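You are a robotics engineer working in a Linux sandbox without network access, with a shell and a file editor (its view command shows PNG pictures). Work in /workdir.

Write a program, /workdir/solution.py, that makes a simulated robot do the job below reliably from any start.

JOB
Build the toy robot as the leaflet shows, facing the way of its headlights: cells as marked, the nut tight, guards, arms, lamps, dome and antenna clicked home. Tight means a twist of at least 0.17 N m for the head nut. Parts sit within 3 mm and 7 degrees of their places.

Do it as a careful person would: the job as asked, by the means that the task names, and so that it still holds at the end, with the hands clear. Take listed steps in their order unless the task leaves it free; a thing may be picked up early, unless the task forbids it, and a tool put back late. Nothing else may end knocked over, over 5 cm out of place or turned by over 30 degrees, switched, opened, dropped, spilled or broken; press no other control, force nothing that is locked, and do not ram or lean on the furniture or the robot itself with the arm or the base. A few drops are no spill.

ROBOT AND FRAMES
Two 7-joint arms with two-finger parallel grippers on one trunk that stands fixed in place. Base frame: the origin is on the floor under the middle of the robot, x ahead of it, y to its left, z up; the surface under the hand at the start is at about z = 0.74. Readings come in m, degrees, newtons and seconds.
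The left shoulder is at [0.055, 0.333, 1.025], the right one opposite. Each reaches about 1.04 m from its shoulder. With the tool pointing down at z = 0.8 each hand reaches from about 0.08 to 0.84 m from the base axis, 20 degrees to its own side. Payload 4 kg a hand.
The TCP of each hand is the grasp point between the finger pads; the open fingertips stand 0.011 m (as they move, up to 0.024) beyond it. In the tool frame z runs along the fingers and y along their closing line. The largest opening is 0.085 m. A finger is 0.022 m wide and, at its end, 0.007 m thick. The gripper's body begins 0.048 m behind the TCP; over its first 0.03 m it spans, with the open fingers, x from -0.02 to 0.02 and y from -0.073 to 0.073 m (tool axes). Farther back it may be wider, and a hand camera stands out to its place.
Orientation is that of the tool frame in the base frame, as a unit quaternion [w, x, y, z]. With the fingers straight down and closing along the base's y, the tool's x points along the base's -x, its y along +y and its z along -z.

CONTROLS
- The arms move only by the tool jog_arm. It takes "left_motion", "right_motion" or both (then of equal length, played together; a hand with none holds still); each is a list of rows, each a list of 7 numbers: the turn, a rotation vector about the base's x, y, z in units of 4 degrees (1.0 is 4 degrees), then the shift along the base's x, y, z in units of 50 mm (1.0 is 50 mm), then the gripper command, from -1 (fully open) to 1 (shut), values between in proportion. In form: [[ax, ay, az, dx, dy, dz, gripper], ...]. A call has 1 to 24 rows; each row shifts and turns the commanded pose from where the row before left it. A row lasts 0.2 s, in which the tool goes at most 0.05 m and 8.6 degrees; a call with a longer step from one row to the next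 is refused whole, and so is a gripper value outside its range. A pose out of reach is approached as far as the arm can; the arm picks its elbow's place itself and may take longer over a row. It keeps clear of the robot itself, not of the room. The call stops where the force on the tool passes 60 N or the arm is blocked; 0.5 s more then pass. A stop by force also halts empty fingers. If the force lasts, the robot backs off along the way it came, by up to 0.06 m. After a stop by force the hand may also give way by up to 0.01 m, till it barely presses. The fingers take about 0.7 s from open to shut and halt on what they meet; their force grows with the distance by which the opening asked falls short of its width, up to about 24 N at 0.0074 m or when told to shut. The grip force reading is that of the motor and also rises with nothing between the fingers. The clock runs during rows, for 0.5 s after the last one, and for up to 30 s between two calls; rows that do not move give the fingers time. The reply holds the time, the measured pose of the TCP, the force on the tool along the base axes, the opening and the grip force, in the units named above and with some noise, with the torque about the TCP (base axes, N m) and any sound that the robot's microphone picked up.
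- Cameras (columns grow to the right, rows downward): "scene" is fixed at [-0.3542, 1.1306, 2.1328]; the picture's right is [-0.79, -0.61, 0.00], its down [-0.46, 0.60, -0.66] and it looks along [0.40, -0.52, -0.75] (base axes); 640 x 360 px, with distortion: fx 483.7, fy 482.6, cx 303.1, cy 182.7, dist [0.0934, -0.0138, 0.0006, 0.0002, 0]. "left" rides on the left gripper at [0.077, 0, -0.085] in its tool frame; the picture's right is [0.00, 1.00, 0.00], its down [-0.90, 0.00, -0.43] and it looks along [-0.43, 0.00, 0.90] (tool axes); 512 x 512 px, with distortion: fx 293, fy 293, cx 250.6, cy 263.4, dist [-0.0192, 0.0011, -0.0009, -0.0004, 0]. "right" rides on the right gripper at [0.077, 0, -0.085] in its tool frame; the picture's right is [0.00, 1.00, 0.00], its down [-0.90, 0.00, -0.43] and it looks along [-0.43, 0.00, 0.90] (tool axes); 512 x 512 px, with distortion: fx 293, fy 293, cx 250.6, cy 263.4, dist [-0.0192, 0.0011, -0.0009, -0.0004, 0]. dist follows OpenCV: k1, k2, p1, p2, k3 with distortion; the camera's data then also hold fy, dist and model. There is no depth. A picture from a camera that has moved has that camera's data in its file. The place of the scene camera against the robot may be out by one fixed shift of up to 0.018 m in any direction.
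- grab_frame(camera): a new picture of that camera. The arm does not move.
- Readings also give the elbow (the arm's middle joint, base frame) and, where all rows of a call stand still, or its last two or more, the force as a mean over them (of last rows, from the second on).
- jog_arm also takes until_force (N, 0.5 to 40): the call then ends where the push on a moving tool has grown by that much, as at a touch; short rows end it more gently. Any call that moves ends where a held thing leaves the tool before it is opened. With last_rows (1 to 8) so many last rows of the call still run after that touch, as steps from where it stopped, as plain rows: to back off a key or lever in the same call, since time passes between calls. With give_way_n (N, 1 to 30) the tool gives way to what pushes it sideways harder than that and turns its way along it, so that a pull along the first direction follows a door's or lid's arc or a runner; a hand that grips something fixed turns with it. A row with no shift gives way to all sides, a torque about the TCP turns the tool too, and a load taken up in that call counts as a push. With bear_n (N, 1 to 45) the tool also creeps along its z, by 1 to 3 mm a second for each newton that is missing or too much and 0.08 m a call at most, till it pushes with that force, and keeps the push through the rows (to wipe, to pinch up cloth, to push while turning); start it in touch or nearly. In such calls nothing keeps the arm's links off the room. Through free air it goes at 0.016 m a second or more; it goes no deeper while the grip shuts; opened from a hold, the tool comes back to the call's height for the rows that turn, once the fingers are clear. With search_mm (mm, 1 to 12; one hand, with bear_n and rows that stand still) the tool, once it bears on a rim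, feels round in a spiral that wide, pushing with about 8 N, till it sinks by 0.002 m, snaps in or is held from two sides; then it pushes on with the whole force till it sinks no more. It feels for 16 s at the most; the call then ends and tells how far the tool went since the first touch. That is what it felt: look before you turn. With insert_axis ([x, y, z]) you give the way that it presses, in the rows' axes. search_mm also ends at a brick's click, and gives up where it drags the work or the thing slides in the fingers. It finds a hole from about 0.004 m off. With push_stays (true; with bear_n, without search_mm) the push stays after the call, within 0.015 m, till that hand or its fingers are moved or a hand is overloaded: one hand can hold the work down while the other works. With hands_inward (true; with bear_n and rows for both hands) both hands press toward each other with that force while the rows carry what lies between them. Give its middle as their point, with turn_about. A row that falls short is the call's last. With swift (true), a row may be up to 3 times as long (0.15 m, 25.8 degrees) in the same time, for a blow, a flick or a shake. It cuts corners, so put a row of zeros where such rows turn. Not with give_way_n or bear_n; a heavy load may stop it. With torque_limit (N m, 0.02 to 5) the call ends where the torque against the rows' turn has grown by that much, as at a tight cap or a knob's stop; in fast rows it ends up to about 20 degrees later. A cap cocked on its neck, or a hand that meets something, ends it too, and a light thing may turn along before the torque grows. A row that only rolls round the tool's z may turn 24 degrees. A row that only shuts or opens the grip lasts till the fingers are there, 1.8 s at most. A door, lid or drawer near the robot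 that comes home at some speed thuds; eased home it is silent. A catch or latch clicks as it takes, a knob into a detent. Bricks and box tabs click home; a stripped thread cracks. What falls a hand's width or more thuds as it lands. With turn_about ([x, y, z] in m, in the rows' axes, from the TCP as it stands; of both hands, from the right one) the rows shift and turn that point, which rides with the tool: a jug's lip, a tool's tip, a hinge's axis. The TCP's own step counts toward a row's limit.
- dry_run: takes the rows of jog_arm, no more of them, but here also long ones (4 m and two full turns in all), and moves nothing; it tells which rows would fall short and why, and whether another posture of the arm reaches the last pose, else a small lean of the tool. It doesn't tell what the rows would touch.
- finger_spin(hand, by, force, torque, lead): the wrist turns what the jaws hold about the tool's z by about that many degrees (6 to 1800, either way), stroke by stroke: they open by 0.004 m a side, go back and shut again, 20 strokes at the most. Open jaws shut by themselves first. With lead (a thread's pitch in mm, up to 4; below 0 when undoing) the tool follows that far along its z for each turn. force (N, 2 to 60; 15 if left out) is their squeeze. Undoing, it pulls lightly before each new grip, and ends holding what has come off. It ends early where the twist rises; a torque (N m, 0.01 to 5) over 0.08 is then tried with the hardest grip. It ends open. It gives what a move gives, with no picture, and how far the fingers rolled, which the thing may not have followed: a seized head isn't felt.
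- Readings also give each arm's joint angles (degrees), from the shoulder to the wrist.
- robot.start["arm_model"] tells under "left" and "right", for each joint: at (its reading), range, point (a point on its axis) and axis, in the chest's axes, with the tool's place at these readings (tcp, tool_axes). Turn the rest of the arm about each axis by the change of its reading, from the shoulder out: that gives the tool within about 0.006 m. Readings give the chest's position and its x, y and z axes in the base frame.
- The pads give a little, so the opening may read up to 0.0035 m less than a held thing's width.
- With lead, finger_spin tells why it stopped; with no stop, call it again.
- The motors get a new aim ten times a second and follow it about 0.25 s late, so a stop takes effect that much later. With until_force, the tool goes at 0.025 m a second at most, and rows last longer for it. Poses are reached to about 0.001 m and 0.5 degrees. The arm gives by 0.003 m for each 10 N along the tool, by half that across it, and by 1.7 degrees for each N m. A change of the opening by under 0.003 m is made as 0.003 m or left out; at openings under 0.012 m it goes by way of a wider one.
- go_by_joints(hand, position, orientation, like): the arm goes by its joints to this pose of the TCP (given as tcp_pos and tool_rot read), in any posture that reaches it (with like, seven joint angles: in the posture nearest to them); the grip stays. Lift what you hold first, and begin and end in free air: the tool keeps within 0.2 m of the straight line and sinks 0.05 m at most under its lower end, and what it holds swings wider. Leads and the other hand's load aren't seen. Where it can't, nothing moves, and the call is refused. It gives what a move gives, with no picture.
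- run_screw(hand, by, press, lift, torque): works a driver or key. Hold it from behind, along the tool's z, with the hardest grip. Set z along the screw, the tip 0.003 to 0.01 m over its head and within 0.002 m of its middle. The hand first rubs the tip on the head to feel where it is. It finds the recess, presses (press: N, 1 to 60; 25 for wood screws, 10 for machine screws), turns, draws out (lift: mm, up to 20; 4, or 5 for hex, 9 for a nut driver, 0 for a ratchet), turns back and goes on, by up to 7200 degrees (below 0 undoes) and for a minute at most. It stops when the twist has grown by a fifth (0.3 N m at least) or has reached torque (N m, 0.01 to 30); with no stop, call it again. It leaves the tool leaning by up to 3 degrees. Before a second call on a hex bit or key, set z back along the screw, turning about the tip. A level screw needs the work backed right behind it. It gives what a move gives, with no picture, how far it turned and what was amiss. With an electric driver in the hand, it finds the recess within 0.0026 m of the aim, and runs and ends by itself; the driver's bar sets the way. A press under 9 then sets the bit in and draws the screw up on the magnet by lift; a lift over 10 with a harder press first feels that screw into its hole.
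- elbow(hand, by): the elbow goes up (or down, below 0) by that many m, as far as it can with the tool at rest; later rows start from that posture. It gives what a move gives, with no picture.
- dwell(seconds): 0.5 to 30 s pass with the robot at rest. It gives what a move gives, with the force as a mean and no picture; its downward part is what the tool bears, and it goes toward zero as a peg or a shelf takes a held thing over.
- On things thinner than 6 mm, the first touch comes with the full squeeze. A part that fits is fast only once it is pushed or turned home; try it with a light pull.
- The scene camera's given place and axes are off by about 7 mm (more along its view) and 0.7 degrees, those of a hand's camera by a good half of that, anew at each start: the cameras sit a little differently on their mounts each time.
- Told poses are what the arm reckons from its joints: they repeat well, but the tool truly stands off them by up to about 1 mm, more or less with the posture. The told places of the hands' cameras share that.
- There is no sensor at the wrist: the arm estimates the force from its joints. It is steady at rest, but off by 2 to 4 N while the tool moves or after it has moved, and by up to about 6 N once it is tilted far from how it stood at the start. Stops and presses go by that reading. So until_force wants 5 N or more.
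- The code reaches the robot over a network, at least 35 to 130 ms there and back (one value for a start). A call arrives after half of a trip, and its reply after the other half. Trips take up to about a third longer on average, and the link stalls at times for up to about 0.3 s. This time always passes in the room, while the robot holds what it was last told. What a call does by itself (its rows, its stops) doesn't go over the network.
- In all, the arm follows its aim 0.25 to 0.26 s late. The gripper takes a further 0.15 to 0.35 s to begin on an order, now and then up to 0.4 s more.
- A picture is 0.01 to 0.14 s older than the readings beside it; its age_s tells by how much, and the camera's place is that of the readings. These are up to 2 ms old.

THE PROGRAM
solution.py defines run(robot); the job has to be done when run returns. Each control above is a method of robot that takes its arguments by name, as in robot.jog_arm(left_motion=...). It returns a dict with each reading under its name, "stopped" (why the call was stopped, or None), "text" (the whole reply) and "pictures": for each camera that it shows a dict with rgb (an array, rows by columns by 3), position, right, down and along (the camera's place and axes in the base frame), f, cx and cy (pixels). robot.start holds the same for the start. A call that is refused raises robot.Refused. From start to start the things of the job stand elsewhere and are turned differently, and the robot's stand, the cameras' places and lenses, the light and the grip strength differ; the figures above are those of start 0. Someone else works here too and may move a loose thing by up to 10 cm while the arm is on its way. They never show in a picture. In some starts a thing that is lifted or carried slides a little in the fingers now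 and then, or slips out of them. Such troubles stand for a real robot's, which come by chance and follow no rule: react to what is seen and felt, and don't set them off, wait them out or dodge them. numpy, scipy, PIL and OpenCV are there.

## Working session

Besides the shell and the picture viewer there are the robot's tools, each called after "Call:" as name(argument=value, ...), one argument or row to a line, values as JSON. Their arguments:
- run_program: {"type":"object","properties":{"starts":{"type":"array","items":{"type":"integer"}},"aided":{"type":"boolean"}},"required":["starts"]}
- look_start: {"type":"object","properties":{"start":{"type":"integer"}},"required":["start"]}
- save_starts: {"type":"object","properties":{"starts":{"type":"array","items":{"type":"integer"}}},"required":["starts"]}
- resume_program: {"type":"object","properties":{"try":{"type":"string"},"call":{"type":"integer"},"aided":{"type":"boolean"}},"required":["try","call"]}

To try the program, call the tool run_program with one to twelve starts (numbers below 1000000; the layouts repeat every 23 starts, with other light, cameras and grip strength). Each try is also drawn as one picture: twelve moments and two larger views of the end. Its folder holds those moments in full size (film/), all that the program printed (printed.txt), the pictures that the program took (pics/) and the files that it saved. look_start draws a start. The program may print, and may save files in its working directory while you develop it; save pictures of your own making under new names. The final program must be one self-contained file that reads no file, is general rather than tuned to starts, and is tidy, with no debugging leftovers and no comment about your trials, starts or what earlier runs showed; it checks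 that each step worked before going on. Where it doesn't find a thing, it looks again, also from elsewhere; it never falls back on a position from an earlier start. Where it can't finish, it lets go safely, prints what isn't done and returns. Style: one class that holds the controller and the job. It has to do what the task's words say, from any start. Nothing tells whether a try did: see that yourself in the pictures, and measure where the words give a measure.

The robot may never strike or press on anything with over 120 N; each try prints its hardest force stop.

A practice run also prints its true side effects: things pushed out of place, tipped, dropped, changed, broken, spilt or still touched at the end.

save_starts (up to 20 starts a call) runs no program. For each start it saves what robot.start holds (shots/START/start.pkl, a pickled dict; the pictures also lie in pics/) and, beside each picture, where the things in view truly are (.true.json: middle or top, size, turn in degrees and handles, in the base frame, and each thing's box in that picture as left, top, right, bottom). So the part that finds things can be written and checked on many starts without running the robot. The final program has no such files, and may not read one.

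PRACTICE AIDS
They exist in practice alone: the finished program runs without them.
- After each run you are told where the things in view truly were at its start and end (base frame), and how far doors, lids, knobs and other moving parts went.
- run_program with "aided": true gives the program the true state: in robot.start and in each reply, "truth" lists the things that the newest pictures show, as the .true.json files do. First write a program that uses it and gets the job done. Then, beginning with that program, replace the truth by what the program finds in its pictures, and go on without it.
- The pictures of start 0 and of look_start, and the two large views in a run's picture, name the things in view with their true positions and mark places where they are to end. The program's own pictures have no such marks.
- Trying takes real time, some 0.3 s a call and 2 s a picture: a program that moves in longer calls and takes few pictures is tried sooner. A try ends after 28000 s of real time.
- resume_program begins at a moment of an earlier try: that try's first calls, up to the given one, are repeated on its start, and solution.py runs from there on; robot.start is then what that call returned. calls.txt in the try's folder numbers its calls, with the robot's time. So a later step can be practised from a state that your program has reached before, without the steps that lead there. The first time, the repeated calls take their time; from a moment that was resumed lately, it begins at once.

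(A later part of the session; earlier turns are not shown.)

Call:
run_program(
  starts=[173,175,184,186,187,192,193,195,197,201,203,204],
)

```text
start 173: the program ran to its end; ended at 1612 s after 880 calls; force stops 0; side effects: none; picture: runs/022_start173/film.png
truly, at the start (base frame, m): robot drive base middle [0.416, 0.019, 0.857], turned -90.0 degrees; round cell middle [0.277, 0.416, 0.761], turned -17.0 degrees; round cell middle [0.235, 0.313, 0.761], turned 168.0 degrees; battery cover middle [0.358, 0.369, 0.765], turned -90.0 degrees; waist ring middle [0.298, 0.099, 0.757], turned 140.0 degrees; robot torso middle [0.45, 0.21, 0.782], turned -90.0 degrees; chest panel middle [0.27, 0.178, 0.775], turned -90.0 degrees; robot backpack middle [0.253, -0.373, 0.773], turned -119.0 degrees; neck ring middle [0.323, 0.199, 0.754], turned -66.0 degrees; robot head middle [0.47, 0.407, 0.77], turned -138.0 degrees; robot claw middle [0.452, -0.251, 0.754], turned 119.0 degrees; robot claw middle [0.528, -0.323, 0.751], turned -178.0 degrees; track guard middle [0.313, -0.121, 0.754], turned 42.0 degrees; track guard middle [0.525, 0.021, 0.752], turned -168.0 degrees; head nut middle [0.377, 0.154, 0.757], turned -62.0 degrees; robot arm middle [0.383, -0.267, 0.759], turned 163.0 degrees
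truly, at the end (base frame, m): robot drive base middle [0.417, 0.025, 0.857], turned -92.0 degrees; battery cover middle [0.417, 0.024, 0.805], turned 88.0 degrees; robot torso middle [0.418, 0.024, 0.874], turned -92.0 degrees; chest panel middle [0.393, 0.025, 0.879], turned -92.0 degrees; robot backpack middle [0.456, 0.023, 0.877], turned -92.0 degrees; neck ring middle [0.417, 0.025, 0.914], turned 117.0 degrees; robot head middle [0.418, 0.024, 0.942], turned -92.0 degrees; robot claw middle [0.338, -0.025, 0.9], turned -93.0 degrees; robot claw middle [0.341, 0.079, 0.9], turned -94.0 degrees; track guard middle [0.419, 0.082, 0.795], turned 88.0 degrees; track guard middle [0.416, -0.032, 0.795], turned 89.0 degrees; robot arm middle [0.386, -0.027, 0.896], turned -92.0 degrees; red ear lamp middle [0.419, 0.061, 0.954], turned -148.0 degrees; robot arm middle [0.389, 0.077, 0.896], turned -92.0 degrees; green ear lamp middle [0.416, -0.012, 0.954], turned -90.0 degrees; head dome middle [0.418, 0.024, 0.975], turned -8.0 degrees
left cell: the cell has shifted too far in the fingers
EXC review IndexError('list index out of range')
t=1611 cpu=155

start 175: the program ran to its end; ended at 1640 s after 913 calls; force stops 0; side effects: none; picture: runs/022_start175/film.png
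truly, at the start (base frame, m): robot drive base middle [0.458, 0.191, 0.857], turned 175.0 degrees; round cell middle [0.28, 0.586, 0.76], turned -82.0 degrees; round cell middle [0.253, 0.426, 0.761], turned 55.0 degrees; battery cover middle [0.386, 0.52, 0.765], turned 67.0 degrees; waist ring middle [0.373, 0.308, 0.757], turned -178.0 degrees; robot torso middle [0.49, 0.355, 0.782], turned -57.0 degrees; chest panel middle [0.284, 0.309, 0.775], turned -90.0 degrees; robot backpack middle [0.344, -0.191, 0.773], turned 176.0 degrees; neck ring middle [0.32, 0.109, 0.754], turned -149.0 degrees; robot head middle [0.493, 0.529, 0.77], turned -174.0 degrees; robot claw middle [0.286, 0.013, 0.754], turned -29.0 degrees; robot claw middle [0.42, 0.08, 0.754], turned -103.0 degrees; track guard middle [0.271, -0.247, 0.754], turned 10.0 degrees; track guard middle [0.397, 0.013, 0.754], turned -100.0 degrees; head nut middle [0.23, 0.182, 0.752], turned 94.0 degrees; robot arm middle [0.449, -0.093, 0.759], turned 7.0 degrees
truly, at the end (base frame, m): robot drive base middle [0.459, 0.189, 0.857], turned 175.0 degrees; battery cover middle [0.459, 0.189, 0.805], turned -5.0 degrees; robot torso middle [0.459, 0.189, 0.874], turned 176.0 degrees; chest panel middle [0.461, 0.214, 0.879], turned 176.0 degrees; robot backpack middle [0.456, 0.151, 0.877], turned 176.0 degrees; neck ring middle [0.459, 0.189, 0.914], turned -168.0 degrees; robot head middle [0.459, 0.189, 0.942], turned 175.0 degrees; robot claw middle [0.413, 0.27, 0.9], turned 175.0 degrees; robot claw middle [0.517, 0.263, 0.9], turned 176.0 degrees; track guard middle [0.516, 0.185, 0.795], turned 176.0 degrees; track guard middle [0.402, 0.194, 0.795], turned 175.0 degrees; robot arm middle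 [0.513, 0.216, 0.896], turned 176.0 degrees; red ear lamp middle [0.496, 0.186, 0.954], turned 119.0 degrees; robot arm middle [0.41, 0.223, 0.896], turned 176.0 degrees; green ear lamp middle [0.423, 0.192, 0.954], turned 164.0 degrees; head dome middle [0.459, 0.189, 0.975], turned 144.0 degrees
left cell: the left hand found no way
panel: the panel slipped out of the fingers
LEFT []
t=1640 cpu=167

start 184: the program ran to its end; ended at 1667 s after 937 calls; force stops 0; side effects: none; picture: runs/022_start184/film.png
truly, at the start (base frame, m): robot drive base middle [0.458, 0.123, 0.857], turned -3.0 degrees; round cell middle [0.269, 0.569, 0.761], turned 95.0 degrees; round cell middle [0.371, 0.311, 0.761], turned 42.0 degrees; battery cover middle [0.379, 0.505, 0.765], turned -73.0 degrees; waist ring middle [0.483, 0.588, 0.753], turned -32.0 degrees; robot torso middle [0.453, 0.33, 0.782], turned -90.0 degrees; chest panel middle [0.273, 0.3, 0.775], turned -90.0 degrees; robot backpack middle [0.387, -0.044, 0.773], turned -173.0 degrees; neck ring middle [0.321, 0.13, 0.754], turned -93.0 degrees; robot head middle [0.502, 0.464, 0.77], turned -10.0 degrees; robot claw middle [0.522, -0.247, 0.753], turned -46.0 degrees; robot claw middle [0.354, -0.141, 0.754], turned -163.0 degrees; track guard middle [0.312, 0.011, 0.754], turned 94.0 degrees; track guard middle [0.504, -0.106, 0.754], turned -163.0 degrees; head nut middle [0.225, 0.302, 0.749], turned 122.0 degrees; robot arm middle [0.226, -0.108, 0.757], turned -21.0 degrees
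truly, at the end (base frame, m): robot drive base middle [0.459, 0.123, 0.857], turned -3.0 degrees; battery cover middle [0.459, 0.123, 0.805], turned -3.0 degrees; waist ring middle [0.459, 0.122, 0.831], turned 54.0 degrees; robot torso middle [0.46, 0.123, 0.874], turned -3.0 degrees; robot backpack middle [0.462, 0.161, 0.877], turned -3.0 degrees; neck ring middle [0.459, 0.123, 0.914], turned -153.0 degrees; robot head middle [0.46, 0.123, 0.942], turned -3.0 degrees; robot claw middle [0.404, 0.048, 0.9], turned -3.0 degrees; robot claw middle [0.507, 0.042, 0.9], turned -3.0 degrees; track guard middle [0.402, 0.126, 0.795], turned -3.0 degrees; track guard middle [0.516, 0.12, 0.795], turned -4.0 degrees; robot arm middle [0.406, 0.095, 0.896], turned -3.0 degrees; red ear lamp middle [0.423, 0.125, 0.954], turned 151.0 degrees; robot arm middle [0.51, 0.09, 0.896], turned -3.0 degrees; green ear lamp middle [0.496, 0.121, 0.954], turned -174.0 degrees; head dome middle [0.46, 0.123, 0.975], turned 88.0 degrees
antenna: the antenna has shifted too far in the fingers
LEFT []
t=1666 cpu=157

start 186: the program ran to its end; ended at 1968 s after 1123 calls; force stops 0; side effects: none; picture: runs/022_start186/film.png
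truly, at the start (base frame, m): robot drive base middle [0.631, 0.188, 0.857], turned 90.0 degrees; round cell middle [0.381, 0.584, 0.753], turned -145.0 degrees; round cell middle [0.389, 0.408, 0.761], turned 148.0 degrees; battery cover middle [0.486, 0.534, 0.765], turned 4.0 degrees; waist ring middle [0.509, 0.261, 0.757], turned -166.0 degrees; robot torso middle [0.629, 0.314, 0.782], turned 14.0 degrees; chest panel middle [0.423, 0.3, 0.775], turned -90.0 degrees; robot backpack middle [0.58, -0.281, 0.773], turned -123.0 degrees; neck ring middle [0.381, 0.282, 0.752], turned 142.0 degrees; robot head middle [0.562, 0.443, 0.77], turned -23.0 degrees; robot claw middle [0.518, -0.177, 0.754], turned 70.0 degrees; robot claw middle [0.671, 0.002, 0.753], turned -104.0 degrees; track guard middle [0.42, 0.076, 0.754], turned -38.0 degrees; track guard middle [0.567, -0.01, 0.754], turned 154.0 degrees; head nut middle [0.665, 0.429, 0.757], turned -81.0 degrees; robot arm middle [0.598, -0.12, 0.759], turned -90.0 degrees
truly, at the end (base frame, m): robot drive base middle [0.632, 0.188, 0.857], turned 90.0 degrees; battery cover middle [0.632, 0.187, 0.805], turned 90.0 degrees; waist ring middle [0.632, 0.187, 0.831], turned 168.0 degrees; robot torso middle [0.632, 0.187, 0.874], turned 90.0 degrees; chest panel middle [0.658, 0.188, 0.879], turned 90.0 degrees; robot backpack middle [0.594, 0.188, 0.877], turned 90.0 degrees; robot head middle [0.633, 0.188, 0.942], turned 90.0 degrees; robot claw middle [0.71, 0.24, 0.9], turned 90.0 degrees; robot claw middle [0.71, 0.135, 0.9], turned 90.0 degrees; track guard middle [0.632, 0.131, 0.795], turned 90.0 degrees; track guard middle [0.632, 0.245, 0.795], turned 90.0 degrees; robot arm middle [0.663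, 0.239, 0.896], turned 90.0 degrees; red ear lamp middle [0.633, 0.151, 0.954], turned 116.0 degrees; robot arm middle [0.663, 0.135, 0.896], turned 90.0 degrees; green ear lamp middle [0.633, 0.224, 0.954], turned 115.0 degrees; head dome middle [0.633, 0.188, 0.975], turned -148.0 degrees
neck ring: the neck ring slipped out of the fingers
green lamp: no hand can fit the green lamp as it lies
red lamp: the red lamp is not where it was
LEFT []
t=1968 cpu=231

start 187: the program ran to its end; ended at 2022 s after 1087 calls; force stops 0; side effects: none; picture: runs/022_start187/film.png
truly, at the start (base frame, m): robot drive base middle [0.633, 0.058, 0.857], turned 92.0 degrees; round cell middle [0.369, 0.329, 0.753], turned -86.0 degrees; round cell middle [0.618, 0.363, 0.761], turned -178.0 degrees; battery cover middle [0.445, 0.442, 0.763], turned -60.0 degrees; waist ring middle [0.567, 0.427, 0.755], turned -148.0 degrees; robot torso middle [0.637, 0.248, 0.782], turned 176.0 degrees; chest panel middle [0.423, 0.15, 0.775], turned -90.0 degrees; robot backpack middle [0.588, -0.262, 0.773], turned 104.0 degrees; neck ring middle [0.431, 0.329, 0.754], turned 12.0 degrees; robot head middle [0.51, 0.192, 0.77], turned -117.0 degrees; robot claw middle [0.395, 0.052, 0.754], turned -148.0 degrees; robot claw middle [0.37, -0.197, 0.746], turned -157.0 degrees; track guard middle [0.588, -0.14, 0.754], turned -90.0 degrees; track guard middle [0.588, -0.2, 0.754], turned -90.0 degrees; head nut middle [0.451, -0.043, 0.757], turned 25.0 degrees; robot arm middle [0.693, -0.368, 0.75], turned 100.0 degrees
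truly, at the end (base frame, m): robot drive base middle [0.634, 0.059, 0.857], turned 92.0 degrees; battery cover middle [0.634, 0.059, 0.805], turned 92.0 degrees; robot torso middle [0.634, 0.059, 0.874], turned 92.0 degrees; chest panel middle [0.659, 0.06, 0.879], turned 92.0 degrees; robot backpack middle [0.596, 0.058, 0.877], turned 92.0 degrees; robot head middle [0.634, 0.059, 0.942], turned 92.0 degrees; robot claw middle [0.71, 0.113, 0.9], turned 92.0 degrees; robot claw middle [0.714, 0.01, 0.9], turned 92.0 degrees; track guard middle [0.632, 0.116, 0.795], turned 92.0 degrees; track guard middle [0.635, 0.002, 0.795], turned 92.0 degrees; robot arm middle [0.667, 0.008, 0.896], turned 92.0 degrees; robot arm middle [0.663, 0.112, 0.896], turned 92.0 degrees; green ear lamp middle [0.633, 0.095, 0.954], turned 94.0 degrees; head dome middle [0.634, 0.059, 0.975], turned -35.0 degrees; robot antenna middle [0.59, 0.058, 0.936], turned 134.0 degrees
right guard: the fingers missed the guard
right guard: the guard lies otherwise than planned
right arm: no hand can fit the right arm as it lies
LEFT []
t=2022 cpu=239

start 192: the program ran to its end; ended at 1653 s after 910 calls; force stops 0; side effects: none; picture: runs/022_start192/film.png
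truly, at the start (base frame, m): robot drive base middle [0.568, 0.09, 0.857], turned -90.0 degrees; round cell middle [0.398, 0.66, 0.753], turned 9.0 degrees; round cell middle [0.506, 0.243, 0.761], turned -21.0 degrees; battery cover middle [0.572, 0.413, 0.765], turned -163.0 degrees; waist ring middle [0.452, 0.331, 0.757], turned -165.0 degrees; robot torso middle [0.625, 0.308, 0.782], turned 166.0 degrees; chest panel middle [0.423, 0.25, 0.775], turned -90.0 degrees; robot backpack middle [0.378, -0.263, 0.771], turned 142.0 degrees; neck ring middle [0.369, 0.027, 0.746], turned -94.0 degrees; robot head middle [0.639, 0.526, 0.769], turned 68.0 degrees; robot claw middle [0.464, -0.34, 0.754], turned -64.0 degrees; robot claw middle [0.38, -0.104, 0.752], turned -132.0 degrees; track guard middle [0.599, -0.04, 0.754], turned 99.0 degrees; track guard middle [0.522, -0.153, 0.754], turned 165.0 degrees; head nut middle [0.454, -0.005, 0.757], turned -118.0 degrees; robot arm middle [0.609, -0.162, 0.759], turned 66.0 degrees
truly, at the end (base frame, m): robot drive base middle [0.569, 0.091, 0.857], turned -90.0 degrees; battery cover middle [0.569, 0.091, 0.805], turned -90.0 degrees; waist ring middle [0.569, 0.092, 0.831], turned -152.0 degrees; robot torso middle [0.57, 0.091, 0.874], turned -90.0 degrees; chest panel middle [0.544, 0.091, 0.879], turned -90.0 degrees; neck ring middle [0.57, 0.091, 0.914], turned -95.0 degrees; robot head middle [0.569, 0.091, 0.942], turned -91.0 degrees; robot claw middle [0.491, 0.142, 0.9], turned -90.0 degrees; robot claw middle [0.492, 0.038, 0.9], turned -89.0 degrees; track guard middle [0.569, 0.148, 0.795], turned -90.0 degrees; track guard middle [0.569, 0.034, 0.795], turned -90.0 degrees; robot arm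 middle [0.539, 0.039, 0.896], turned -89.0 degrees; red ear lamp middle [0.57, 0.128, 0.954], turned 116.0 degrees; robot arm middle [0.539, 0.143, 0.896], turned -90.0 degrees; green ear lamp middle [0.569, 0.055, 0.954], turned 66.0 degrees; head dome middle [0.569, 0.091, 0.975], turned 93.0 degrees
left arm: the arm slipped out of the fingers
LEFT []
t=1653 cpu=171

start 193: the program ran to its end; ended at 1524 s after 814 calls; force stops 0; side effects: none; picture: runs/022_start193/film.png
truly, at the start (base frame, m): robot drive base middle [0.519, 0.162, 0.857], turned 71.0 degrees; round cell middle [0.305, 0.588, 0.758], turned 96.0 degrees; round cell middle [0.39, 0.198, 0.761], turned 28.0 degrees; battery cover middle [0.438, 0.509, 0.765], turned -96.0 degrees; waist ring middle [0.278, 0.439, 0.755], turned 137.0 degrees; robot torso middle [0.509, 0.375, 0.782], turned 33.0 degrees; chest panel middle [0.323, 0.3, 0.775], turned -90.0 degrees; robot backpack middle [0.37, -0.009, 0.773], turned -12.0 degrees; neck ring middle [0.278, 0.51, 0.751], turned 55.0 degrees; robot head middle [0.517, 0.568, 0.77], turned 93.0 degrees; robot claw middle [0.341, 0.052, 0.754], turned 28.0 degrees; robot claw middle [0.272, 0.163, 0.751], turned 55.0 degrees; track guard middle [0.356, -0.144, 0.754], turned -175.0 degrees; track guard middle [0.502, -0.038, 0.754], turned -81.0 degrees; head nut middle [0.356, 0.437, 0.757], turned -108.0 degrees; robot arm middle [0.557, -0.203, 0.759], turned -177.0 degrees
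truly, at the end (base frame, m): robot drive base middle [0.52, 0.162, 0.857], turned 71.0 degrees; battery cover middle [0.52, 0.162, 0.805], turned 71.0 degrees; waist ring middle [0.52, 0.162, 0.831], turned 87.0 degrees; robot torso middle [0.52, 0.162, 0.874], turned 71.0 degrees; chest panel middle [0.544, 0.154, 0.879], turned 72.0 degrees; robot backpack middle [0.484, 0.175, 0.877], turned 71.0 degrees; neck ring middle [0.519, 0.161, 0.914], turned -92.0 degrees; robot head middle [0.52, 0.162, 0.942], turned 71.0 degrees; robot claw middle [0.61, 0.186, 0.9], turned 71.0 degrees; robot claw middle [0.577, 0.088, 0.9], turned 71.0 degrees; track guard middle [0.501, 0.108, 0.795], turned 71.0 degrees; track guard middle [0.538, 0.216, 0.795], turned -109.0 degrees; robot arm middle [0.565, 0.202, 0.896], turned 71.0 degrees; red ear lamp middle [0.508, 0.128, 0.954], turned -119.0 degrees; robot arm middle [0.532, 0.103, 0.896], turned 71.0 degrees; green ear lamp middle [0.531, 0.197, 0.954], turned 113.0 degrees
right cell: the cell slipped out of the fingers
left arm: the arm slipped out of the fingers
LEFT []
t=1524 cpu=148

start 195: the program ran to its end; ended at 1877 s after 1051 calls; force stops 0; side effects: none; picture: runs/022_start195/film.png
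truly, at the start (base frame, m): robot drive base middle [0.53, 0.134, 0.857], turned 94.0 degrees; round cell middle [0.362, 0.549, 0.761], turned -69.0 degrees; round cell middle [0.412, 0.183, 0.761], turned -44.0 degrees; battery cover middle [0.284, 0.415, 0.765], turned 91.0 degrees; waist ring middle [0.43, 0.593, 0.749], turned -90.0 degrees; robot torso middle [0.497, 0.387, 0.782], turned 98.0 degrees; chest panel middle [0.324, 0.294, 0.775], turned -90.0 degrees; robot backpack middle [0.529, -0.239, 0.773], turned -120.0 degrees; neck ring middle [0.404, 0.284, 0.754], turned -90.0 degrees; robot head middle [0.52, 0.581, 0.767], turned 3.0 degrees; robot claw middle [0.286, 0.106, 0.753], turned 119.0 degrees; robot claw middle [0.545, -0.095, 0.754], turned -161.0 degrees; track guard middle [0.286, -0.173, 0.753], turned 164.0 degrees; track guard middle [0.354, 0.003, 0.754], turned -178.0 degrees; head nut middle [0.586, 0.313, 0.752], turned -90.0 degrees; robot arm middle [0.423, -0.127, 0.759], turned 169.0 degrees
truly, at the end (base frame, m): robot drive base middle [0.551, 0.154, 0.857], turned 97.0 degrees; battery cover middle [0.551, 0.154, 0.805], turned 97.0 degrees; robot torso middle [0.551, 0.154, 0.874], turned 96.0 degrees; chest panel middle [0.576, 0.157, 0.879], turned 96.0 degrees; robot backpack middle [0.513, 0.15, 0.877], turned 96.0 degrees; robot head middle [0.551, 0.154, 0.942], turned 97.0 degrees; robot claw middle [0.634, 0.111, 0.9], turned 96.0 degrees; robot claw middle [0.623, 0.214, 0.9], turned 96.0 degrees; track guard middle [0.544, 0.211, 0.795], turned -83.0 degrees; track guard middle [0.558, 0.098, 0.795], turned -83.0 degrees; robot arm middle [0.576, 0.209, 0.896], turned 96.0 degrees; robot arm middle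 [0.587, 0.106, 0.896], turned 96.0 degrees; green ear lamp middle [0.547, 0.19, 0.954], turned 106.0 degrees; head dome middle [0.551, 0.154, 0.975], turned -75.0 degrees; robot antenna middle [0.508, 0.15, 0.936], turned -50.0 degrees
left guard: the fingers missed the guard
left guard: the guard lies otherwise than planned
red lamp: the red lamp has shifted too far in the fingers
antenna: the toy is not where it was
antenna: the antenna slipped out of the fingers
LEFT []
t=1877 cpu=257

start 197: the program ran to its end; ended at 1584 s after 933 calls; force stops 0; side effects: none; picture: runs/022_start197/film.png
truly, at the start (base frame, m): robot drive base middle [0.518, 0.14, 0.857], turned -90.0 degrees; round cell middle [0.466, 0.432, 0.761], turned 59.0 degrees; round cell middle [0.374, 0.385, 0.761], turned -4.0 degrees; battery cover middle [0.473, 0.576, 0.764], turned 93.0 degrees; waist ring middle [0.46, 0.303, 0.757], turned 42.0 degrees; robot torso middle [0.582, 0.318, 0.782], turned -156.0 degrees; chest panel middle [0.373, 0.3, 0.775], turned -90.0 degrees; robot backpack middle [0.643, -0.083, 0.768], turned 15.0 degrees; neck ring middle [0.321, 0.225, 0.75], turned -56.0 degrees; robot head middle [0.591, 0.537, 0.77], turned 142.0 degrees; robot claw middle [0.427, -0.309, 0.75], turned 129.0 degrees; robot claw middle [0.35, -0.097, 0.754], turned -176.0 degrees; track guard middle [0.569, 0.015, 0.754], turned 109.0 degrees; track guard middle [0.538, -0.05, 0.754], turned -90.0 degrees; head nut middle [0.356, 0.434, 0.757], turned -52.0 degrees; robot arm middle [0.591, -0.249, 0.759], turned -59.0 degrees
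truly, at the end (base frame, m): robot drive base middle [0.516, 0.137, 0.857], turned -93.0 degrees; battery cover middle [0.517, 0.137, 0.805], turned -93.0 degrees; waist ring middle [0.517, 0.136, 0.831], turned 56.0 degrees; robot torso middle [0.516, 0.137, 0.874], turned -93.0 degrees; chest panel middle [0.491, 0.138, 0.879], turned -93.0 degrees; robot backpack middle [0.554, 0.134, 0.877], turned -93.0 degrees; neck ring middle [0.516, 0.137, 0.914], turned 153.0 degrees; robot head middle [0.516, 0.137, 0.942], turned -93.0 degrees; robot claw middle [0.441, 0.193, 0.9], turned -92.0 degrees; robot claw middle [0.435, 0.089, 0.9], turned -94.0 degrees; track guard middle [0.519, 0.194, 0.795], turned -93.0 degrees; track guard middle [0.514, 0.08, 0.795], turned 87.0 degrees; robot arm middle [0.488, 0.19, 0.896], turned -93.0 degrees; red ear lamp middle [0.518, 0.173, 0.954], turned 83.0 degrees; robot arm middle [0.483, 0.086, 0.896], turned -93.0 degrees; green ear lamp middle [0.514, 0.1, 0.954], turned 25.0 degrees
green lamp: the green lamp lies otherwise than planned
LEFT []
t=1584 cpu=175

start 201: the program ran to its end; ended at 2223 s after 1118 calls; force stops 0; side effects: none; picture: runs/022_start201/film.png
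truly, at the start (base frame, m): robot drive base middle [0.566, 0.045, 0.857], turned -130.0 degrees; round cell middle [0.468, 0.485, 0.758], turned -91.0 degrees; round cell middle [0.357, 0.458, 0.761], turned 171.0 degrees; battery cover middle [0.463, 0.39, 0.765], turned -90.0 degrees; waist ring middle [0.427, 0.279, 0.757], turned 82.0 degrees; robot torso middle [0.553, 0.23, 0.782], turned -90.0 degrees; chest panel middle [0.373, 0.2, 0.775], turned -90.0 degrees; robot backpack middle [0.506, -0.094, 0.773], turned -13.0 degrees; neck ring middle [0.426, 0.159, 0.754], turned -33.0 degrees; robot head middle [0.563, 0.36, 0.77], turned 123.0 degrees; robot claw middle [0.342, -0.282, 0.754], turned 115.0 degrees; robot claw middle [0.372, -0.396, 0.752], turned -131.0 degrees; track guard middle [0.625, -0.187, 0.752], turned 179.0 degrees; track guard middle [0.616, -0.374, 0.754], turned 12.0 degrees; head nut middle [0.347, 0.142, 0.757], turned -65.0 degrees; robot arm middle [0.374, -0.178, 0.759], turned -170.0 degrees
truly, at the end (base frame, m): robot drive base middle [0.567, 0.047, 0.857], turned -132.0 degrees; battery cover middle [0.567, 0.047, 0.805], turned 48.0 degrees; robot torso middle [0.567, 0.047, 0.874], turned -132.0 degrees; chest panel middle [0.548, 0.064, 0.879], turned -132.0 degrees; robot backpack middle [0.595, 0.022, 0.877], turned -132.0 degrees; neck ring middle [0.567, 0.047, 0.914], turned 105.0 degrees; robot head middle [0.567, 0.047, 0.942], turned -132.0 degrees; robot claw middle [0.474, 0.06, 0.9], turned -132.0 degrees; robot claw middle [0.543, 0.138, 0.9], turned -131.0 degrees; track guard middle [0.605, 0.089, 0.795], turned 48.0 degrees; track guard middle [0.529, 0.005, 0.795], turned -132.0 degrees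; robot arm middle [0.509, 0.029, 0.896], turned -132.0 degrees; robot arm middle [0.579, 0.106, 0.896], turned -132.0 degrees; green ear lamp middle [0.542, 0.02, 0.954], turned -124.0 degrees; head dome middle [0.567, 0.047, 0.975], turned 144.0 degrees; robot antenna middle [0.6, 0.018, 0.936], turned -101.0 degrees
right guard: the fingers missed the guard
right guard: the guard lies otherwise than planned
right guard: the guard lies otherwise than planned
right guard: the fingers missed the guard
right guard: the guard lies otherwise than planned
right guard: the fingers missed the guard
right guard: the guard lies otherwise than planned
right guard: the fingers missed the guard
right guard: the guard lies otherwise than planned
left cell: the cell slipped out of the fingers
right arm: no hand can fit the right arm as it lies
LEFT []
t=2223 cpu=520

start 203: the program ran to its end; ended at 1712 s after 1021 calls; force stops 0; side effects: none; picture: runs/022_start203/film.png
truly, at the start (base frame, m): robot drive base middle [0.468, 0.14, 0.857], turned -90.0 degrees; round cell middle [0.399, 0.616, 0.753], turned -113.0 degrees; round cell middle [0.415, 0.277, 0.761], turned 48.0 degrees; battery cover middle [0.34, 0.576, 0.764], turned 16.0 degrees; waist ring middle [0.316, 0.161, 0.757], turned 73.0 degrees; robot torso middle [0.503, 0.33, 0.782], turned -90.0 degrees; chest panel middle [0.323, 0.3, 0.775], turned -90.0 degrees; robot backpack middle [0.472, -0.167, 0.773], turned 28.0 degrees; neck ring middle [0.283, 0.091, 0.752], turned -19.0 degrees; robot head middle [0.544, 0.46, 0.77], turned 136.0 degrees; robot claw middle [0.574, -0.272, 0.752], turned 146.0 degrees; robot claw middle [0.381, -0.011, 0.754], turned 73.0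 degrees; track guard middle [0.401, -0.225, 0.754], turned 180.0 degrees; track guard middle [0.51, -0.01, 0.754], turned 173.0 degrees; head nut middle [0.272, -0.013, 0.749], turned 89.0 degrees; robot arm middle [0.454, -0.05, 0.759], turned 10.0 degrees
truly, at the end (base frame, m): robot drive base middle [0.468, 0.14, 0.857], turned -90.0 degrees; battery cover middle [0.468, 0.14, 0.805], turned -90.0 degrees; robot torso middle [0.468, 0.14, 0.874], turned -91.0 degrees; chest panel middle [0.443, 0.14, 0.879], turned -91.0 degrees; robot backpack middle [0.506, 0.139, 0.877], turned -91.0 degrees; robot head middle [0.468, 0.14, 0.942], turned -90.0 degrees; robot claw middle [0.391, 0.193, 0.9], turned -90.0 degrees; robot claw middle [0.39, 0.088, 0.9], turned -90.0 degrees; track guard middle [0.468, 0.197, 0.795], turned -90.0 degrees; track guard middle [0.468, 0.083, 0.795], turned 90.0 degrees; robot arm middle [0.437, 0.088, 0.896], turned -90.0 degrees; red ear lamp middle [0.468, 0.177, 0.954], turned 79.0 degrees; robot arm middle [0.438, 0.192, 0.896], turned -90.0 degrees; head dome middle [0.468, 0.14, 0.975], turned -34.0 degrees; robot antenna middle [0.512, 0.139, 0.936], turned -19.0 degrees
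torso: the torso slipped out of the fingers
antenna: the antenna did not go in
antenna: the antenna is not where it was
LEFT []
t=1712 cpu=167

start 204: the program ran to its end; ended at 1756 s after 940 calls; force stops 0; side effects: none; picture: runs/022_start204/film.png
truly, at the start (base frame, m): robot drive base middle [0.673, 0.061, 0.857], turned -66.0 degrees; round cell middle [0.653, 0.369, 0.761], turned 135.0 degrees; round cell middle [0.514, 0.142, 0.761], turned 177.0 degrees; battery cover middle [0.547, 0.444, 0.765], turned -116.0 degrees; waist ring middle [0.545, 0.298, 0.757], turned -60.0 degrees; robot torso middle [0.653, 0.23, 0.782], turned -90.0 degrees; chest panel middle [0.473, 0.2, 0.775], turned -90.0 degrees; robot backpack middle [0.694, -0.376, 0.773], turned -93.0 degrees; neck ring middle [0.432, 0.394, 0.752], turned -153.0 degrees; robot head middle [0.663, 0.448, 0.77], turned 13.0 degrees; robot claw middle [0.487, 0.087, 0.754], turned -168.0 degrees; robot claw middle [0.683, -0.13, 0.754], turned -80.0 degrees; track guard middle [0.677, -0.058, 0.754], turned -91.0 degrees; track guard middle [0.592, -0.177, 0.754], turned 151.0 degrees; head nut middle [0.42, 0.149, 0.749], turned -19.0 degrees; robot arm middle [0.447, -0.075, 0.758], turned -105.0 degrees
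truly, at the end (base frame, m): robot drive base middle [0.675, 0.061, 0.857], turned -68.0 degrees; battery cover middle [0.675, 0.06, 0.805], turned 112.0 degrees; robot torso middle [0.675, 0.06, 0.874], turned -68.0 degrees; chest panel middle [0.652, 0.051, 0.879], turned -68.0 degrees; robot backpack middle [0.71, 0.074, 0.877], turned -68.0 degrees; robot head middle [0.675, 0.06, 0.942], turned -68.0 degrees; robot claw middle [0.583, 0.079, 0.9], turned -68.0 degrees; robot claw middle [0.622, -0.017, 0.9], turned -68.0 degrees; track guard middle [0.653, 0.113, 0.795], turned 113.0 degrees; track guard middle [0.697, 0.008, 0.795], turned -67.0 degrees; robot arm middle [0.666, 0.0, 0.896], turned -68.0 degrees; red ear lamp middle [0.661, 0.094, 0.954], turned -68.0 degrees; robot arm middle [0.627, 0.097, 0.896], turned -68.0 degrees; head dome middle [0.675, 0.06, 0.975], turned -86.0 degrees; robot antenna middle [0.716, 0.076, 0.936], turned -128.0 degrees
left arm: the arm slipped out of the fingers
LEFT []
t=1756 cpu=174
```

```bash
cd /workdir; grep -n "== review" -A30 runs/022_start173/log.txt | cut -c1-200; head -5 runs/022_start173/log.txt | cut -c1-250; for s in 175 184 186 187 192 193 195 197 201 203 204; do echo "-- $s"; grep "== review" -A30 runs/022_start$s/log.txt | cut -c1-200; done
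```

```text
280:== review  #880 t=1611
281-    TRAVEL FAILED right [ 0.4  -0.05  1.06] [-72.9 -69.9 105.5 | -6.0 -5.5 -103.0] [ 32.3  57.8   3.1  36.7 -19.4 112.  -35.1] [[  27.72    6.35   -0.    101.47  -20.83   57.16 -123.65]]
282-    TRAVEL FAILED right [ 0.38 -0.04  1.06] [-90.8 -62.4 105.5 | -7.0 -4.9 -118.0] [ 32.3  57.8   3.1  36.7 -19.4 112.  -35.1] [[  35.05    2.26   -0.    106.    -12.85   50.47 -148.71]]
283-    TRAVEL FAILED right [ 0.41 -0.01  1.08] [-64.0 -36.9 117.5 | -17.1 -13.7 -102.0] [ 32.3  57.8   3.1  36.7 -19.4 112.  -35.1] [[  37.43   14.73   -0.     84.97   -7.71   70.9  -140.5 ]]
284-    TRAVEL FAILED right [ 0.42 -0.05  1.06] [-53.7 -72.4 105.5 | -5.1 -6.0 -88.0] [ 32.3  57.8   3.1  36.7 -19.4 112.  -35.1] [[  23.29   12.1    -0.     94.43  -24.23   65.53 -104.67]]
285-    TRAVEL FAILED right [0.38 0.09 1.06] [-90.8 66.1 105.5 | 7.9 -3.7 121.7] [ 32.3  57.8   3.1  36.7 -19.4 112.  -35.1] [[ 63.93  40.53  -0.    49.07  20.31 103.49  58.57]]
286-    TRAVEL FAILED right [0.4  0.06 1.08] [-73.7 36.6 117.5 | 20.4 -11.1 120.6] [ 32.3  57.8   3.1  36.7 -19.4 112.  -35.1] [[55.48 32.45 -0.   57.75 10.86 94.94 64.97]]
287-    TRAVEL FAILED right [0.41 0.06 1.08] [-64.0 40.6 117.5 | 17.9 -13.1 105.8] [ 32.3  57.8   3.1  36.7 -19.4 112.  -35.1] [[ 53.97  36.31  -0.    50.97   9.45 100.2   52.1 ]]
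288-    TRAVEL FAILED right [ 0.44 -0.3   1.09] [-31.0 -323.4 131.2 | 0.2 -31.1 2.0] [ 32.3  57.8   3.1  36.7 -19.4 112.  -35.1] [[ 4.33  9.51 -0.   87.9  -0.   82.59 -4.33]]
289-    TRAVEL FAILED right [ 0.44 -0.3   1.09] [-31.0 -323.4 131.2 | 0.2 -31.1 2.0] [ 32.3  57.8   3.1  36.7 -19.4 112.  -35.1] [[ 4.33  9.51 -0.   87.9  -0.   82.59 -4.33]]
290-    TRAVEL FAILED right [ 0.44 -0.3   1.09] [-31.0 -323.4 131.2 | 0.2 -31.1 2.0] [ 32.3  57.8   3.1  36.7 -19.4 112.  -35.1] [[ 4.33  9.51 -0.   87.9  -0.   82.59 -4.33]]
291-    TRAVEL FAILED right [ 0.38 -0.04  1.06] [-90.8 -62.4 105.5 | -7.0 -4.9 -118.0] [ 32.3  57.8   3.1  36.7 -19.4 112.  -35.1] [[  35.05    2.26   -0.    106.    -12.85   50.47 -148.71]]
292-    TRAVEL FAILED right [ 0.44 -0.3   1.09] [-31.0 -323.4 131.2 | 0.2 -31.1 2.0] [ 32.3  57.8   3.1  36.7 -19.4 112.  -35.1] [[ 4.33  9.51 -0.   87.9  -0.   82.59 -4.33]]
293-    TRAVEL FAILED right [ 0.44 -0.3   1.09] [-31.0 -323.4 131.2 | 0.2 -31.1 2.0] [ 32.3  57.8   3.1  36.7 -19.4 112.  -35.1] [[ 4.33  9.51 -0.   87.9  -0.   82.59 -4.33]]
294-    TRAVEL FAILED right [ 0.44 -0.3   1.09] [-31.0 -323.4 131.2 | 0.2 -31.1 2.0] [ 32.3  57.8   3.1  36.7 -19.4 112.  -35.1] [[ 4.33  9.51 -0.   87.9  -0.   82.59 -4.33]]
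295-    TRAVEL FAILED right [ 0.35 -0.01  1.06] [-117.9 -35.3 105.5 | -9.0 -3.3 -147.9] [ 32.3  57.8   3.1  36.7 -19.4 112.  -35.1] [[ 53.98   2.19  -0.   106.07  12.41  50.27 149.88]]
296-    TRAVEL FAILED right [ 0.36 -0.07  1.05] [-106.2 -89.1 86.7 | 5.6 2.1 -118.1] [ 32.3  57.8   3.1  36.7 -19.4 112.  -35.1] [[  26.23   -5.21   -0.    123.35  -34.09   35.67 -122.78]]
297-    TRAVEL FAILED right [0.36 0.08 1.06] [-106.1 54.3 105.5 | 8.7 -2.7 136.6] [ 32.3  57.8   3.1  36.7 -19.4 112.  -35.1] [[66.39 32.94 -0.   62.76 22.29 93.27 68.13]]
298-    TRAVEL FAILED right [0.39 0.05 1.08] [-82.0 30.2 117.5 | 22.8 -8.9 135.4] [ 32.3  57.8   3.1  36.7 -19.4 112.  -35.1] [[56.42 28.43 -0.   64.5  11.76 89.49 78.23]]
299-    TRAVEL FAILED right [0.38 0.09 1.06] [-90.8 66.1 105.5 | 7.9 -3.7 121.7] [ 32.3  57.8   3.1  36.7 -19.4 112.  -35.1] [[ 63.93  40.53  -0.    49.07  20.31 103.49  58.57]]
300-    TRAVEL FAILED right [0.4  0.06 1.08] [-73.7 36.6 117.5 | 20.4 -11.1 120.6] [ 32.3  57.8   3.1  36.7 -19.4 112.  -35.1] [[55.48 32.45 -0.   57.75 10.86 94.94 64.97]]
301-Traceback (most recent call last):
302-  File "solution.py", line 2572, in run
303-    try: left = B.build(); print('LEFT', left)
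304-                ~~~~~~~^^
305-  File "solution.py", line 2400, in build
306-    remaining = self.review()
307-  File "solution.py", line 2556, in review
308:    self.cur = 'review'; say('== review  #%d t=%.0f' % (self.robot.n, self.state['time'])); r = super().review()
309-                                                                                                ~~~~~~~~~~~~~~^^
310-  File "solution.py", line 2058, in review
311-    found = self.measure(step, views)
312-  File "solution.py", line 2552, in measure
313-    say('  v%d CHECK %s home=%s fast=%s %s m=%.2f lead %.1f ev %.0f' % (views[-1].n, step.label, f.home, part.fast, d6(f.T, seat, self.toy['base'].T), f.merit, f.lead, f.evidence))
314-                                                                        ~~~~~^^^^
315-IndexError: list index out of range
316-
317-== end t=1611
faults []
  bearings ['-0.08/0', '-0.08/0', '1.08/384', '0.70/36', '1.01/414', '1.06/419', '1.03/418', '1.03/438'] base z 748.0 tilt 0.02
survey t=72 cpu=37 base [0.42 0.02] -180 missing [] unsure []
== left guard  #46 t=72 cpu=37 mb=210
  take guard left cost 2.1 lean 16/9 open 34 at [0.52 0.02 0.75] up 15->0 tip [19.  0.  5.]
-- 175
== review  #890 t=1594
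    v112 toy [0.6 -0.4 -0.7 | 0.0 -0.1 -0.1] m=0.99 
    v113 toy [-3.7 0.1 -0.1 | 0.1 0.0 0.2] m=1.03 
  v113 CHECK backpack home=False fast=False [0.9 1.1 4.5 | -0.4 -1.9 -0.6] m=0.98 lead 10.6 ev 1138
  v113 CHECK nut home=True fast=True [0.0 0.0 0.0 | -0.0 0.0 -0.0] m=-0.08 lead 0.0 ev 0
  v113 CHECK left claw home=False fast=False [0.8 -0.2 3.2 | -0.1 1.9 -0.6] m=0.98 lead 12.7 ev 1408
  REVIEW ['backpack', 'left claw']
== backpack  #900 t=1611 cpu=166 mb=308
    v114 toy [2.0 1.7 0.2 | -0.1 0.0 -0.1] m=0.90 parent [-0.3 0.1 0.1 | -0.1 -0.2 0.1] m=0.72
  v114 CHECK backpack home=True fast=False [0.0 -0.3 0.0 | -0.0 -1.2 -0.1] m=0.98 lead 5.1 ev 2077
== left claw  #905 t=1622 cpu=166 mb=308
    v115 toy [-0.6 -2.5 0.0 | 0.1 0.0 -0.0] m=0.97 parent [-0.1 0.2 -0.0 | -0.0 -0.1 -0.4] m=0.85
  v115 CHECK left claw home=True fast=False [-0.2 -0.2 0.6 | -1.5 1.4 0.9] m=1.08 lead 11.6 ev 1041
== end t=1640
-- 184
== review  #923 t=1637
    v112 toy [-1.7 -0.5 -0.5 | -0.1 -0.0 0.2] m=1.02 
    v113 toy [2.1 -0.7 0.7 | -0.0 0.1 -0.0] m=1.04 
  v113 CHECK nut home=True fast=True [0.0 0.0 0.0 | 0.0 0.0 0.0] m=-0.08 lead 0.0 ev 0
  REVIEW []
== end t=1666
-- 186
== review  #1107 t=1932
    v137 toy [0.0 -0.1 0.3 | -0.1 0.1 -0.2] m=0.94 
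    v138 toy [0.3 0.3 -0.1 | 0.2 -0.0 0.1] m=0.97 
  v138 CHECK nut home=True fast=True [0.0 0.0 0.0 | -0.0 0.0 0.0] m=-0.08 lead 0.0 ev 0
  REVIEW []
== end t=1968
-- 187
== review  #1066 t=1975
    v127 toy [0.2 0.4 -0.4 | -0.2 -0.0 0.1] m=0.88 
    v128 toy [-1.2 -1.4 -0.1 | 0.2 0.1 -0.0] m=0.94 
  v128 CHECK right guard home=False fast=True [0.7 0.1 4.5 | -0.4 2.4 0.9] m=0.96 lead 0.1 ev 2260
  v128 CHECK nut home=True fast=True [0.0 0.0 0.0 | 0.0 0.0 0.0] m=-0.08 lead 0.0 ev 0
  v128 CHECK red lamp home=False fast=True [-0.5 -0.3 6.4 | -0.1 -0.7 -0.0] m=1.05 lead 6.0 ev 361
  REVIEW ['red lamp']
== red lamp  #1079 t=2003 cpu=238 mb=321
    v129 toy [0.7 1.1 0.4 | -0.1 -0.1 -0.0] m=0.90 parent [0.1 0.1 0.2 | -0.0 -0.1 -0.7] m=0.62
  v129 CHECK red lamp home=True fast=True [-0.1 -0.3 2.4 | 0.6 0.1 0.0] m=1.13 lead 3.0 ev 313
== end t=2022
-- 192
== review  #890 t=1611
    v112 toy [-1.0 0.1 -0.9 | 0.3 0.1 -0.0] m=0.90 
    v113 toy [0.2 -0.1 0.1 | -0.5 -0.0 0.3] m=0.97 
  v113 CHECK panel home=False fast=False [-0.8 0.2 2.9 | 0.5 -0.2 0.6] m=0.72 lead 2.0 ev 408
  v113 CHECK nut home=True fast=True [0.0 0.0 0.0 | 0.0 0.0 0.0] m=-0.08 lead 0.0 ev 0
  REVIEW ['panel']
== panel  #901 t=1630 cpu=170 mb=323
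    v114 toy [0.3 0.6 0.2 | 0.5 -0.2 -0.2] m=0.96 parent [-0.2 0.6 -0.1 | -0.4 -0.1 0.4] m=0.70
  v114 CHECK panel home=True fast=False [-0.1 0.2 1.7 | -0.5 1.4 0.0] m=1.06 lead 12.6 ev 1042
== end t=1653
-- 193
== review  #792 t=1480
    v102 toy [-0.4 0.6 -0.6 | 0.1 0.1 0.1] m=1.00 
    v103 toy [0.4 -1.6 -1.1 | 0.1 -0.0 0.0] m=0.97 
  v103 CHECK panel home=False fast=False [0.0 -0.2 7.1 | 1.8 -0.0 -2.4] m=0.86 lead 0.5 ev 92
  v103 CHECK nut home=True fast=True [0.0 0.0 0.0 | 0.0 0.0 0.0] m=-0.08 lead 0.0 ev 0
  v103 CHECK left claw home=False fast=False [-1.3 0.6 3.3 | -0.3 2.6 -0.2] m=1.05 lead 12.9 ev 1294
  v103 CHECK right claw home=False fast=False [-0.7 1.5 2.6 | 0.4 2.8 -0.7] m=1.04 lead 12.3 ev 1218
  REVIEW ['left claw', 'right claw']
== left claw  #804 t=1506 cpu=147 mb=308
    v104 toy [-0.6 0.2 0.5 | 0.1 -0.0 0.2] m=0.95 parent [0.3 0.0 0.4 | -0.1 0.1 -0.5] m=0.75
  v104 CHECK left claw home=True fast=False [-0.0 -0.3 1.3 | -1.2 1.1 2.4] m=1.10 lead 11.8 ev 1109
== right claw  #808 t=1513 cpu=147 mb=308
    v105 toy [-0.8 0.2 -0.1 | -0.1 0.1 -0.0] m=0.95 parent [-0.1 0.0 0.1 | 0.0 0.1 -0.7] m=0.81
  v105 CHECK right claw home=True fast=False [0.3 0.2 1.5 | -2.0 2.3 0.7] m=1.07 lead 10.9 ev 1044
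== end t=1524
-- 195
== review  #1037 t=1849
    v131 toy [0.1 1.0 -0.0 | 0.0 0.1 -0.2] m=0.94 
    v132 toy [-0.5 -0.2 1.4 | 0.2 -0.1 -0.0] m=1.00 
  v132 CHECK nut home=True fast=True [0.0 0.0 0.0 | 0.0 0.0 0.0] m=-0.08 lead 0.0 ev 0
  REVIEW []
== end t=1877
-- 197
== review  #922 t=1561
    v112 toy [-0.3 -0.5 -0.6 | 0.2 -0.1 -0.2] m=0.98 
    v113 toy [0.4 1.5 -0.1 | -0.2 -0.1 0.0] m=1.00 
  v113 CHECK nut home=True fast=True [0.0 0.0 0.0 | 0.0 0.0 0.0] m=-0.08 lead 0.0 ev 0
  v113 CHECK green lamp home=False fast=True [0.4 0.4 5.0 | 0.3 -0.5 -0.0] m=1.14 lead 0.1 ev 292
  REVIEW []
== end t=1584
-- 201
== review  #1097 t=2182
    v129 toy [-0.5 0.0 -0.6 | 0.1 0.0 -0.2] m=0.97 
    v130 toy [-1.3 1.9 -0.8 | -0.2 -0.2 0.1] m=1.01 
  v130 CHECK backpack home=False fast=False [1.6 -0.9 5.2 | -1.1 -1.5 0.6] m=0.82 lead 8.8 ev 986
  v130 CHECK nut home=True fast=True [0.0 0.0 0.0 | -0.0 -0.0 0.0] m=-0.08 lead 0.0 ev 0
  v130 CHECK left claw home=False fast=False [0.7 -1.6 3.3 | 0.0 3.3 -0.3] m=1.06 lead 15.5 ev 1873
  REVIEW ['backpack', 'left claw']
== backpack  #1108 t=2200 cpu=518 mb=325
    v131 toy [3.0 -0.8 0.2 | 0.1 0.2 0.1] m=0.98 parent [0.1 -0.3 -0.1 | -0.3 -0.1 0.2] m=0.77
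  v131 CHECK backpack home=True fast=False [-0.0 -0.3 1.2 | 0.2 -1.4 0.3] m=1.10 lead 2.9 ev 1227
== left claw  #1112 t=2210 cpu=519 mb=325
    v132 toy [-0.6 -2.0 0.6 | 0.1 -0.1 -0.2] m=0.97 parent [0.2 -0.1 0.2 | -0.0 0.1 -0.4] m=0.84
  v132 CHECK left claw home=True fast=False [-0.1 0.4 1.1 | -1.3 1.4 1.7] m=1.09 lead 11.5 ev 1004
== end t=2223
-- 203
== review  #1006 t=1680
    v120 toy [-0.9 -1.2 -1.0 | 0.2 -0.0 -2.1] m=0.94 
    v121 toy [0.2 1.3 0.4 | -0.2 -0.0 -0.0] m=0.98 
  v121 CHECK nut home=True fast=True [0.0 0.0 0.0 | 0.0 0.0 0.0] m=-0.08 lead 0.0 ev 0
  REVIEW []
== end t=1712
-- 204
== review  #926 t=1725
    v113 toy [-0.1 -0.8 -1.2 | 0.2 -0.2 0.0] m=0.97 
    v114 toy [-0.3 1.0 1.5 | -0.2 0.2 0.2] m=1.04 
  v114 CHECK nut home=True fast=True [0.0 0.0 0.0 | 0.0 0.0 0.0] m=-0.08 lead 0.0 ev 0
  REVIEW []
== end t=1756
```

```bash
cd /workdir; grep "== red lamp" -A140 runs/022_start195/log.txt | cut -c1-210 | sed -n '1,400p' | awk '/== antenna/{f=1} f' | head -90
```

```text
== antenna  #935 t=1678 cpu=233 mb=313
  take antenna right cost 2.2 lean 27/28 open 24 at [ 0.36 -0.25  0.75] up 0->1 tip [ 2.  0. 20.]
    v116 inspect [0.9 0.3 0.8 | -0.1 -0.1 0.0] m=1.10 lead 10.8 15.3 plain 
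  taken w=13.5/13.5
    v117 held [-0.0 0.0 0.0 | -0.0 0.0 -0.0] m=-0.11 n=27
    v117 toy LOST
  !! SETBACK RuntimeError('the toy is not where it was') ['place', 'insert', 'align', 'track', 'track']
== antenna  #958 t=1718 cpu=239 mb=317
    LOCATE
      #975 t=1749 jog_arm {} row 14 (right hand): the held thing left the tool; the commanded pose is now the measured one F=[ 0.6  0.5 -0.2] z=1090.8 w=0.0 | heard: thud
  !! SETBACK RuntimeError('the antenna slipped out of the fingers') ['locate', 'locate', 'look_round', 'park', '<genexpr>', 'travel', 'travel', 'jog', 'jog', 'play', '<genexpr>', 'call']
== antenna  #975 t=1749 cpu=240 mb=317
    LOCATE
    located [0.55 0.15 0.75] 7 tilt 0.2 merit 0.47
    RECOVER antenna [ 0.45 -0.29  1.05]
    recovered [ 0.55 -0.3   0.75] merit 0.97
  take antenna right cost 3.8 lean 2/91 open 19 at [ 0.55 -0.3   0.75] up 92->1 tip [-3.  0. 32.]
    v127 inspect [-0.8 0.4 0.5 | -0.1 -0.3 0.3] m=1.04 lead 10.8 14.4 plain 
  taken w=13.9/13.5
    v128 held [-0.6 -0.6 -0.3 | -0.1 0.8 -1.2] m=0.97 n=134
    v128 toy [0.1 -0.5 -0.7 | -0.1 0.0 0.1] m=0.92 parent [0.0 0.0 0.1 | -0.1 -0.1 -0.3] m=0.85
    v129 held [0.0 0.1 -0.1 | -0.0 0.1 -0.1] m=0.96 n=135
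    v129 toy [0.2 -0.2 -0.2 | -0.1 -0.0 0.1] m=0.96 parent [-0.0 0.1 -0.0 | -0.0 -0.0 -0.1] m=0.93
  lowered to 0.7 peck [0. 0. 0.] F [1.7 0.1 4.2]
      #1033 t=1844 jog_arm {'bear_n': 24}  F=[-3.5 -4.8 23.8] z=919.5 w=13.9 | heard: snap
    v130 toy [-0.0 -0.3 0.1 | -0.1 0.1 0.1] m=0.91 parent [0.0 0.2 -0.0 | -0.1 -0.0 -0.1] m=0.86
  v130 CHECK antenna home=True fast=True [-0.1 0.1 -0.0 | 0.4 0.7 0.0] m=1.01 lead 10.5 ev 1314
== review  #1037 t=1849
    v131 toy [0.1 1.0 -0.0 | 0.0 0.1 -0.2] m=0.94 
    v132 toy [-0.5 -0.2 1.4 | 0.2 -0.1 -0.0] m=1.00 
  v132 CHECK nut home=True fast=True [0.0 0.0 0.0 | 0.0 0.0 0.0] m=-0.08 lead 0.0 ev 0
  REVIEW []
== end t=1877
```

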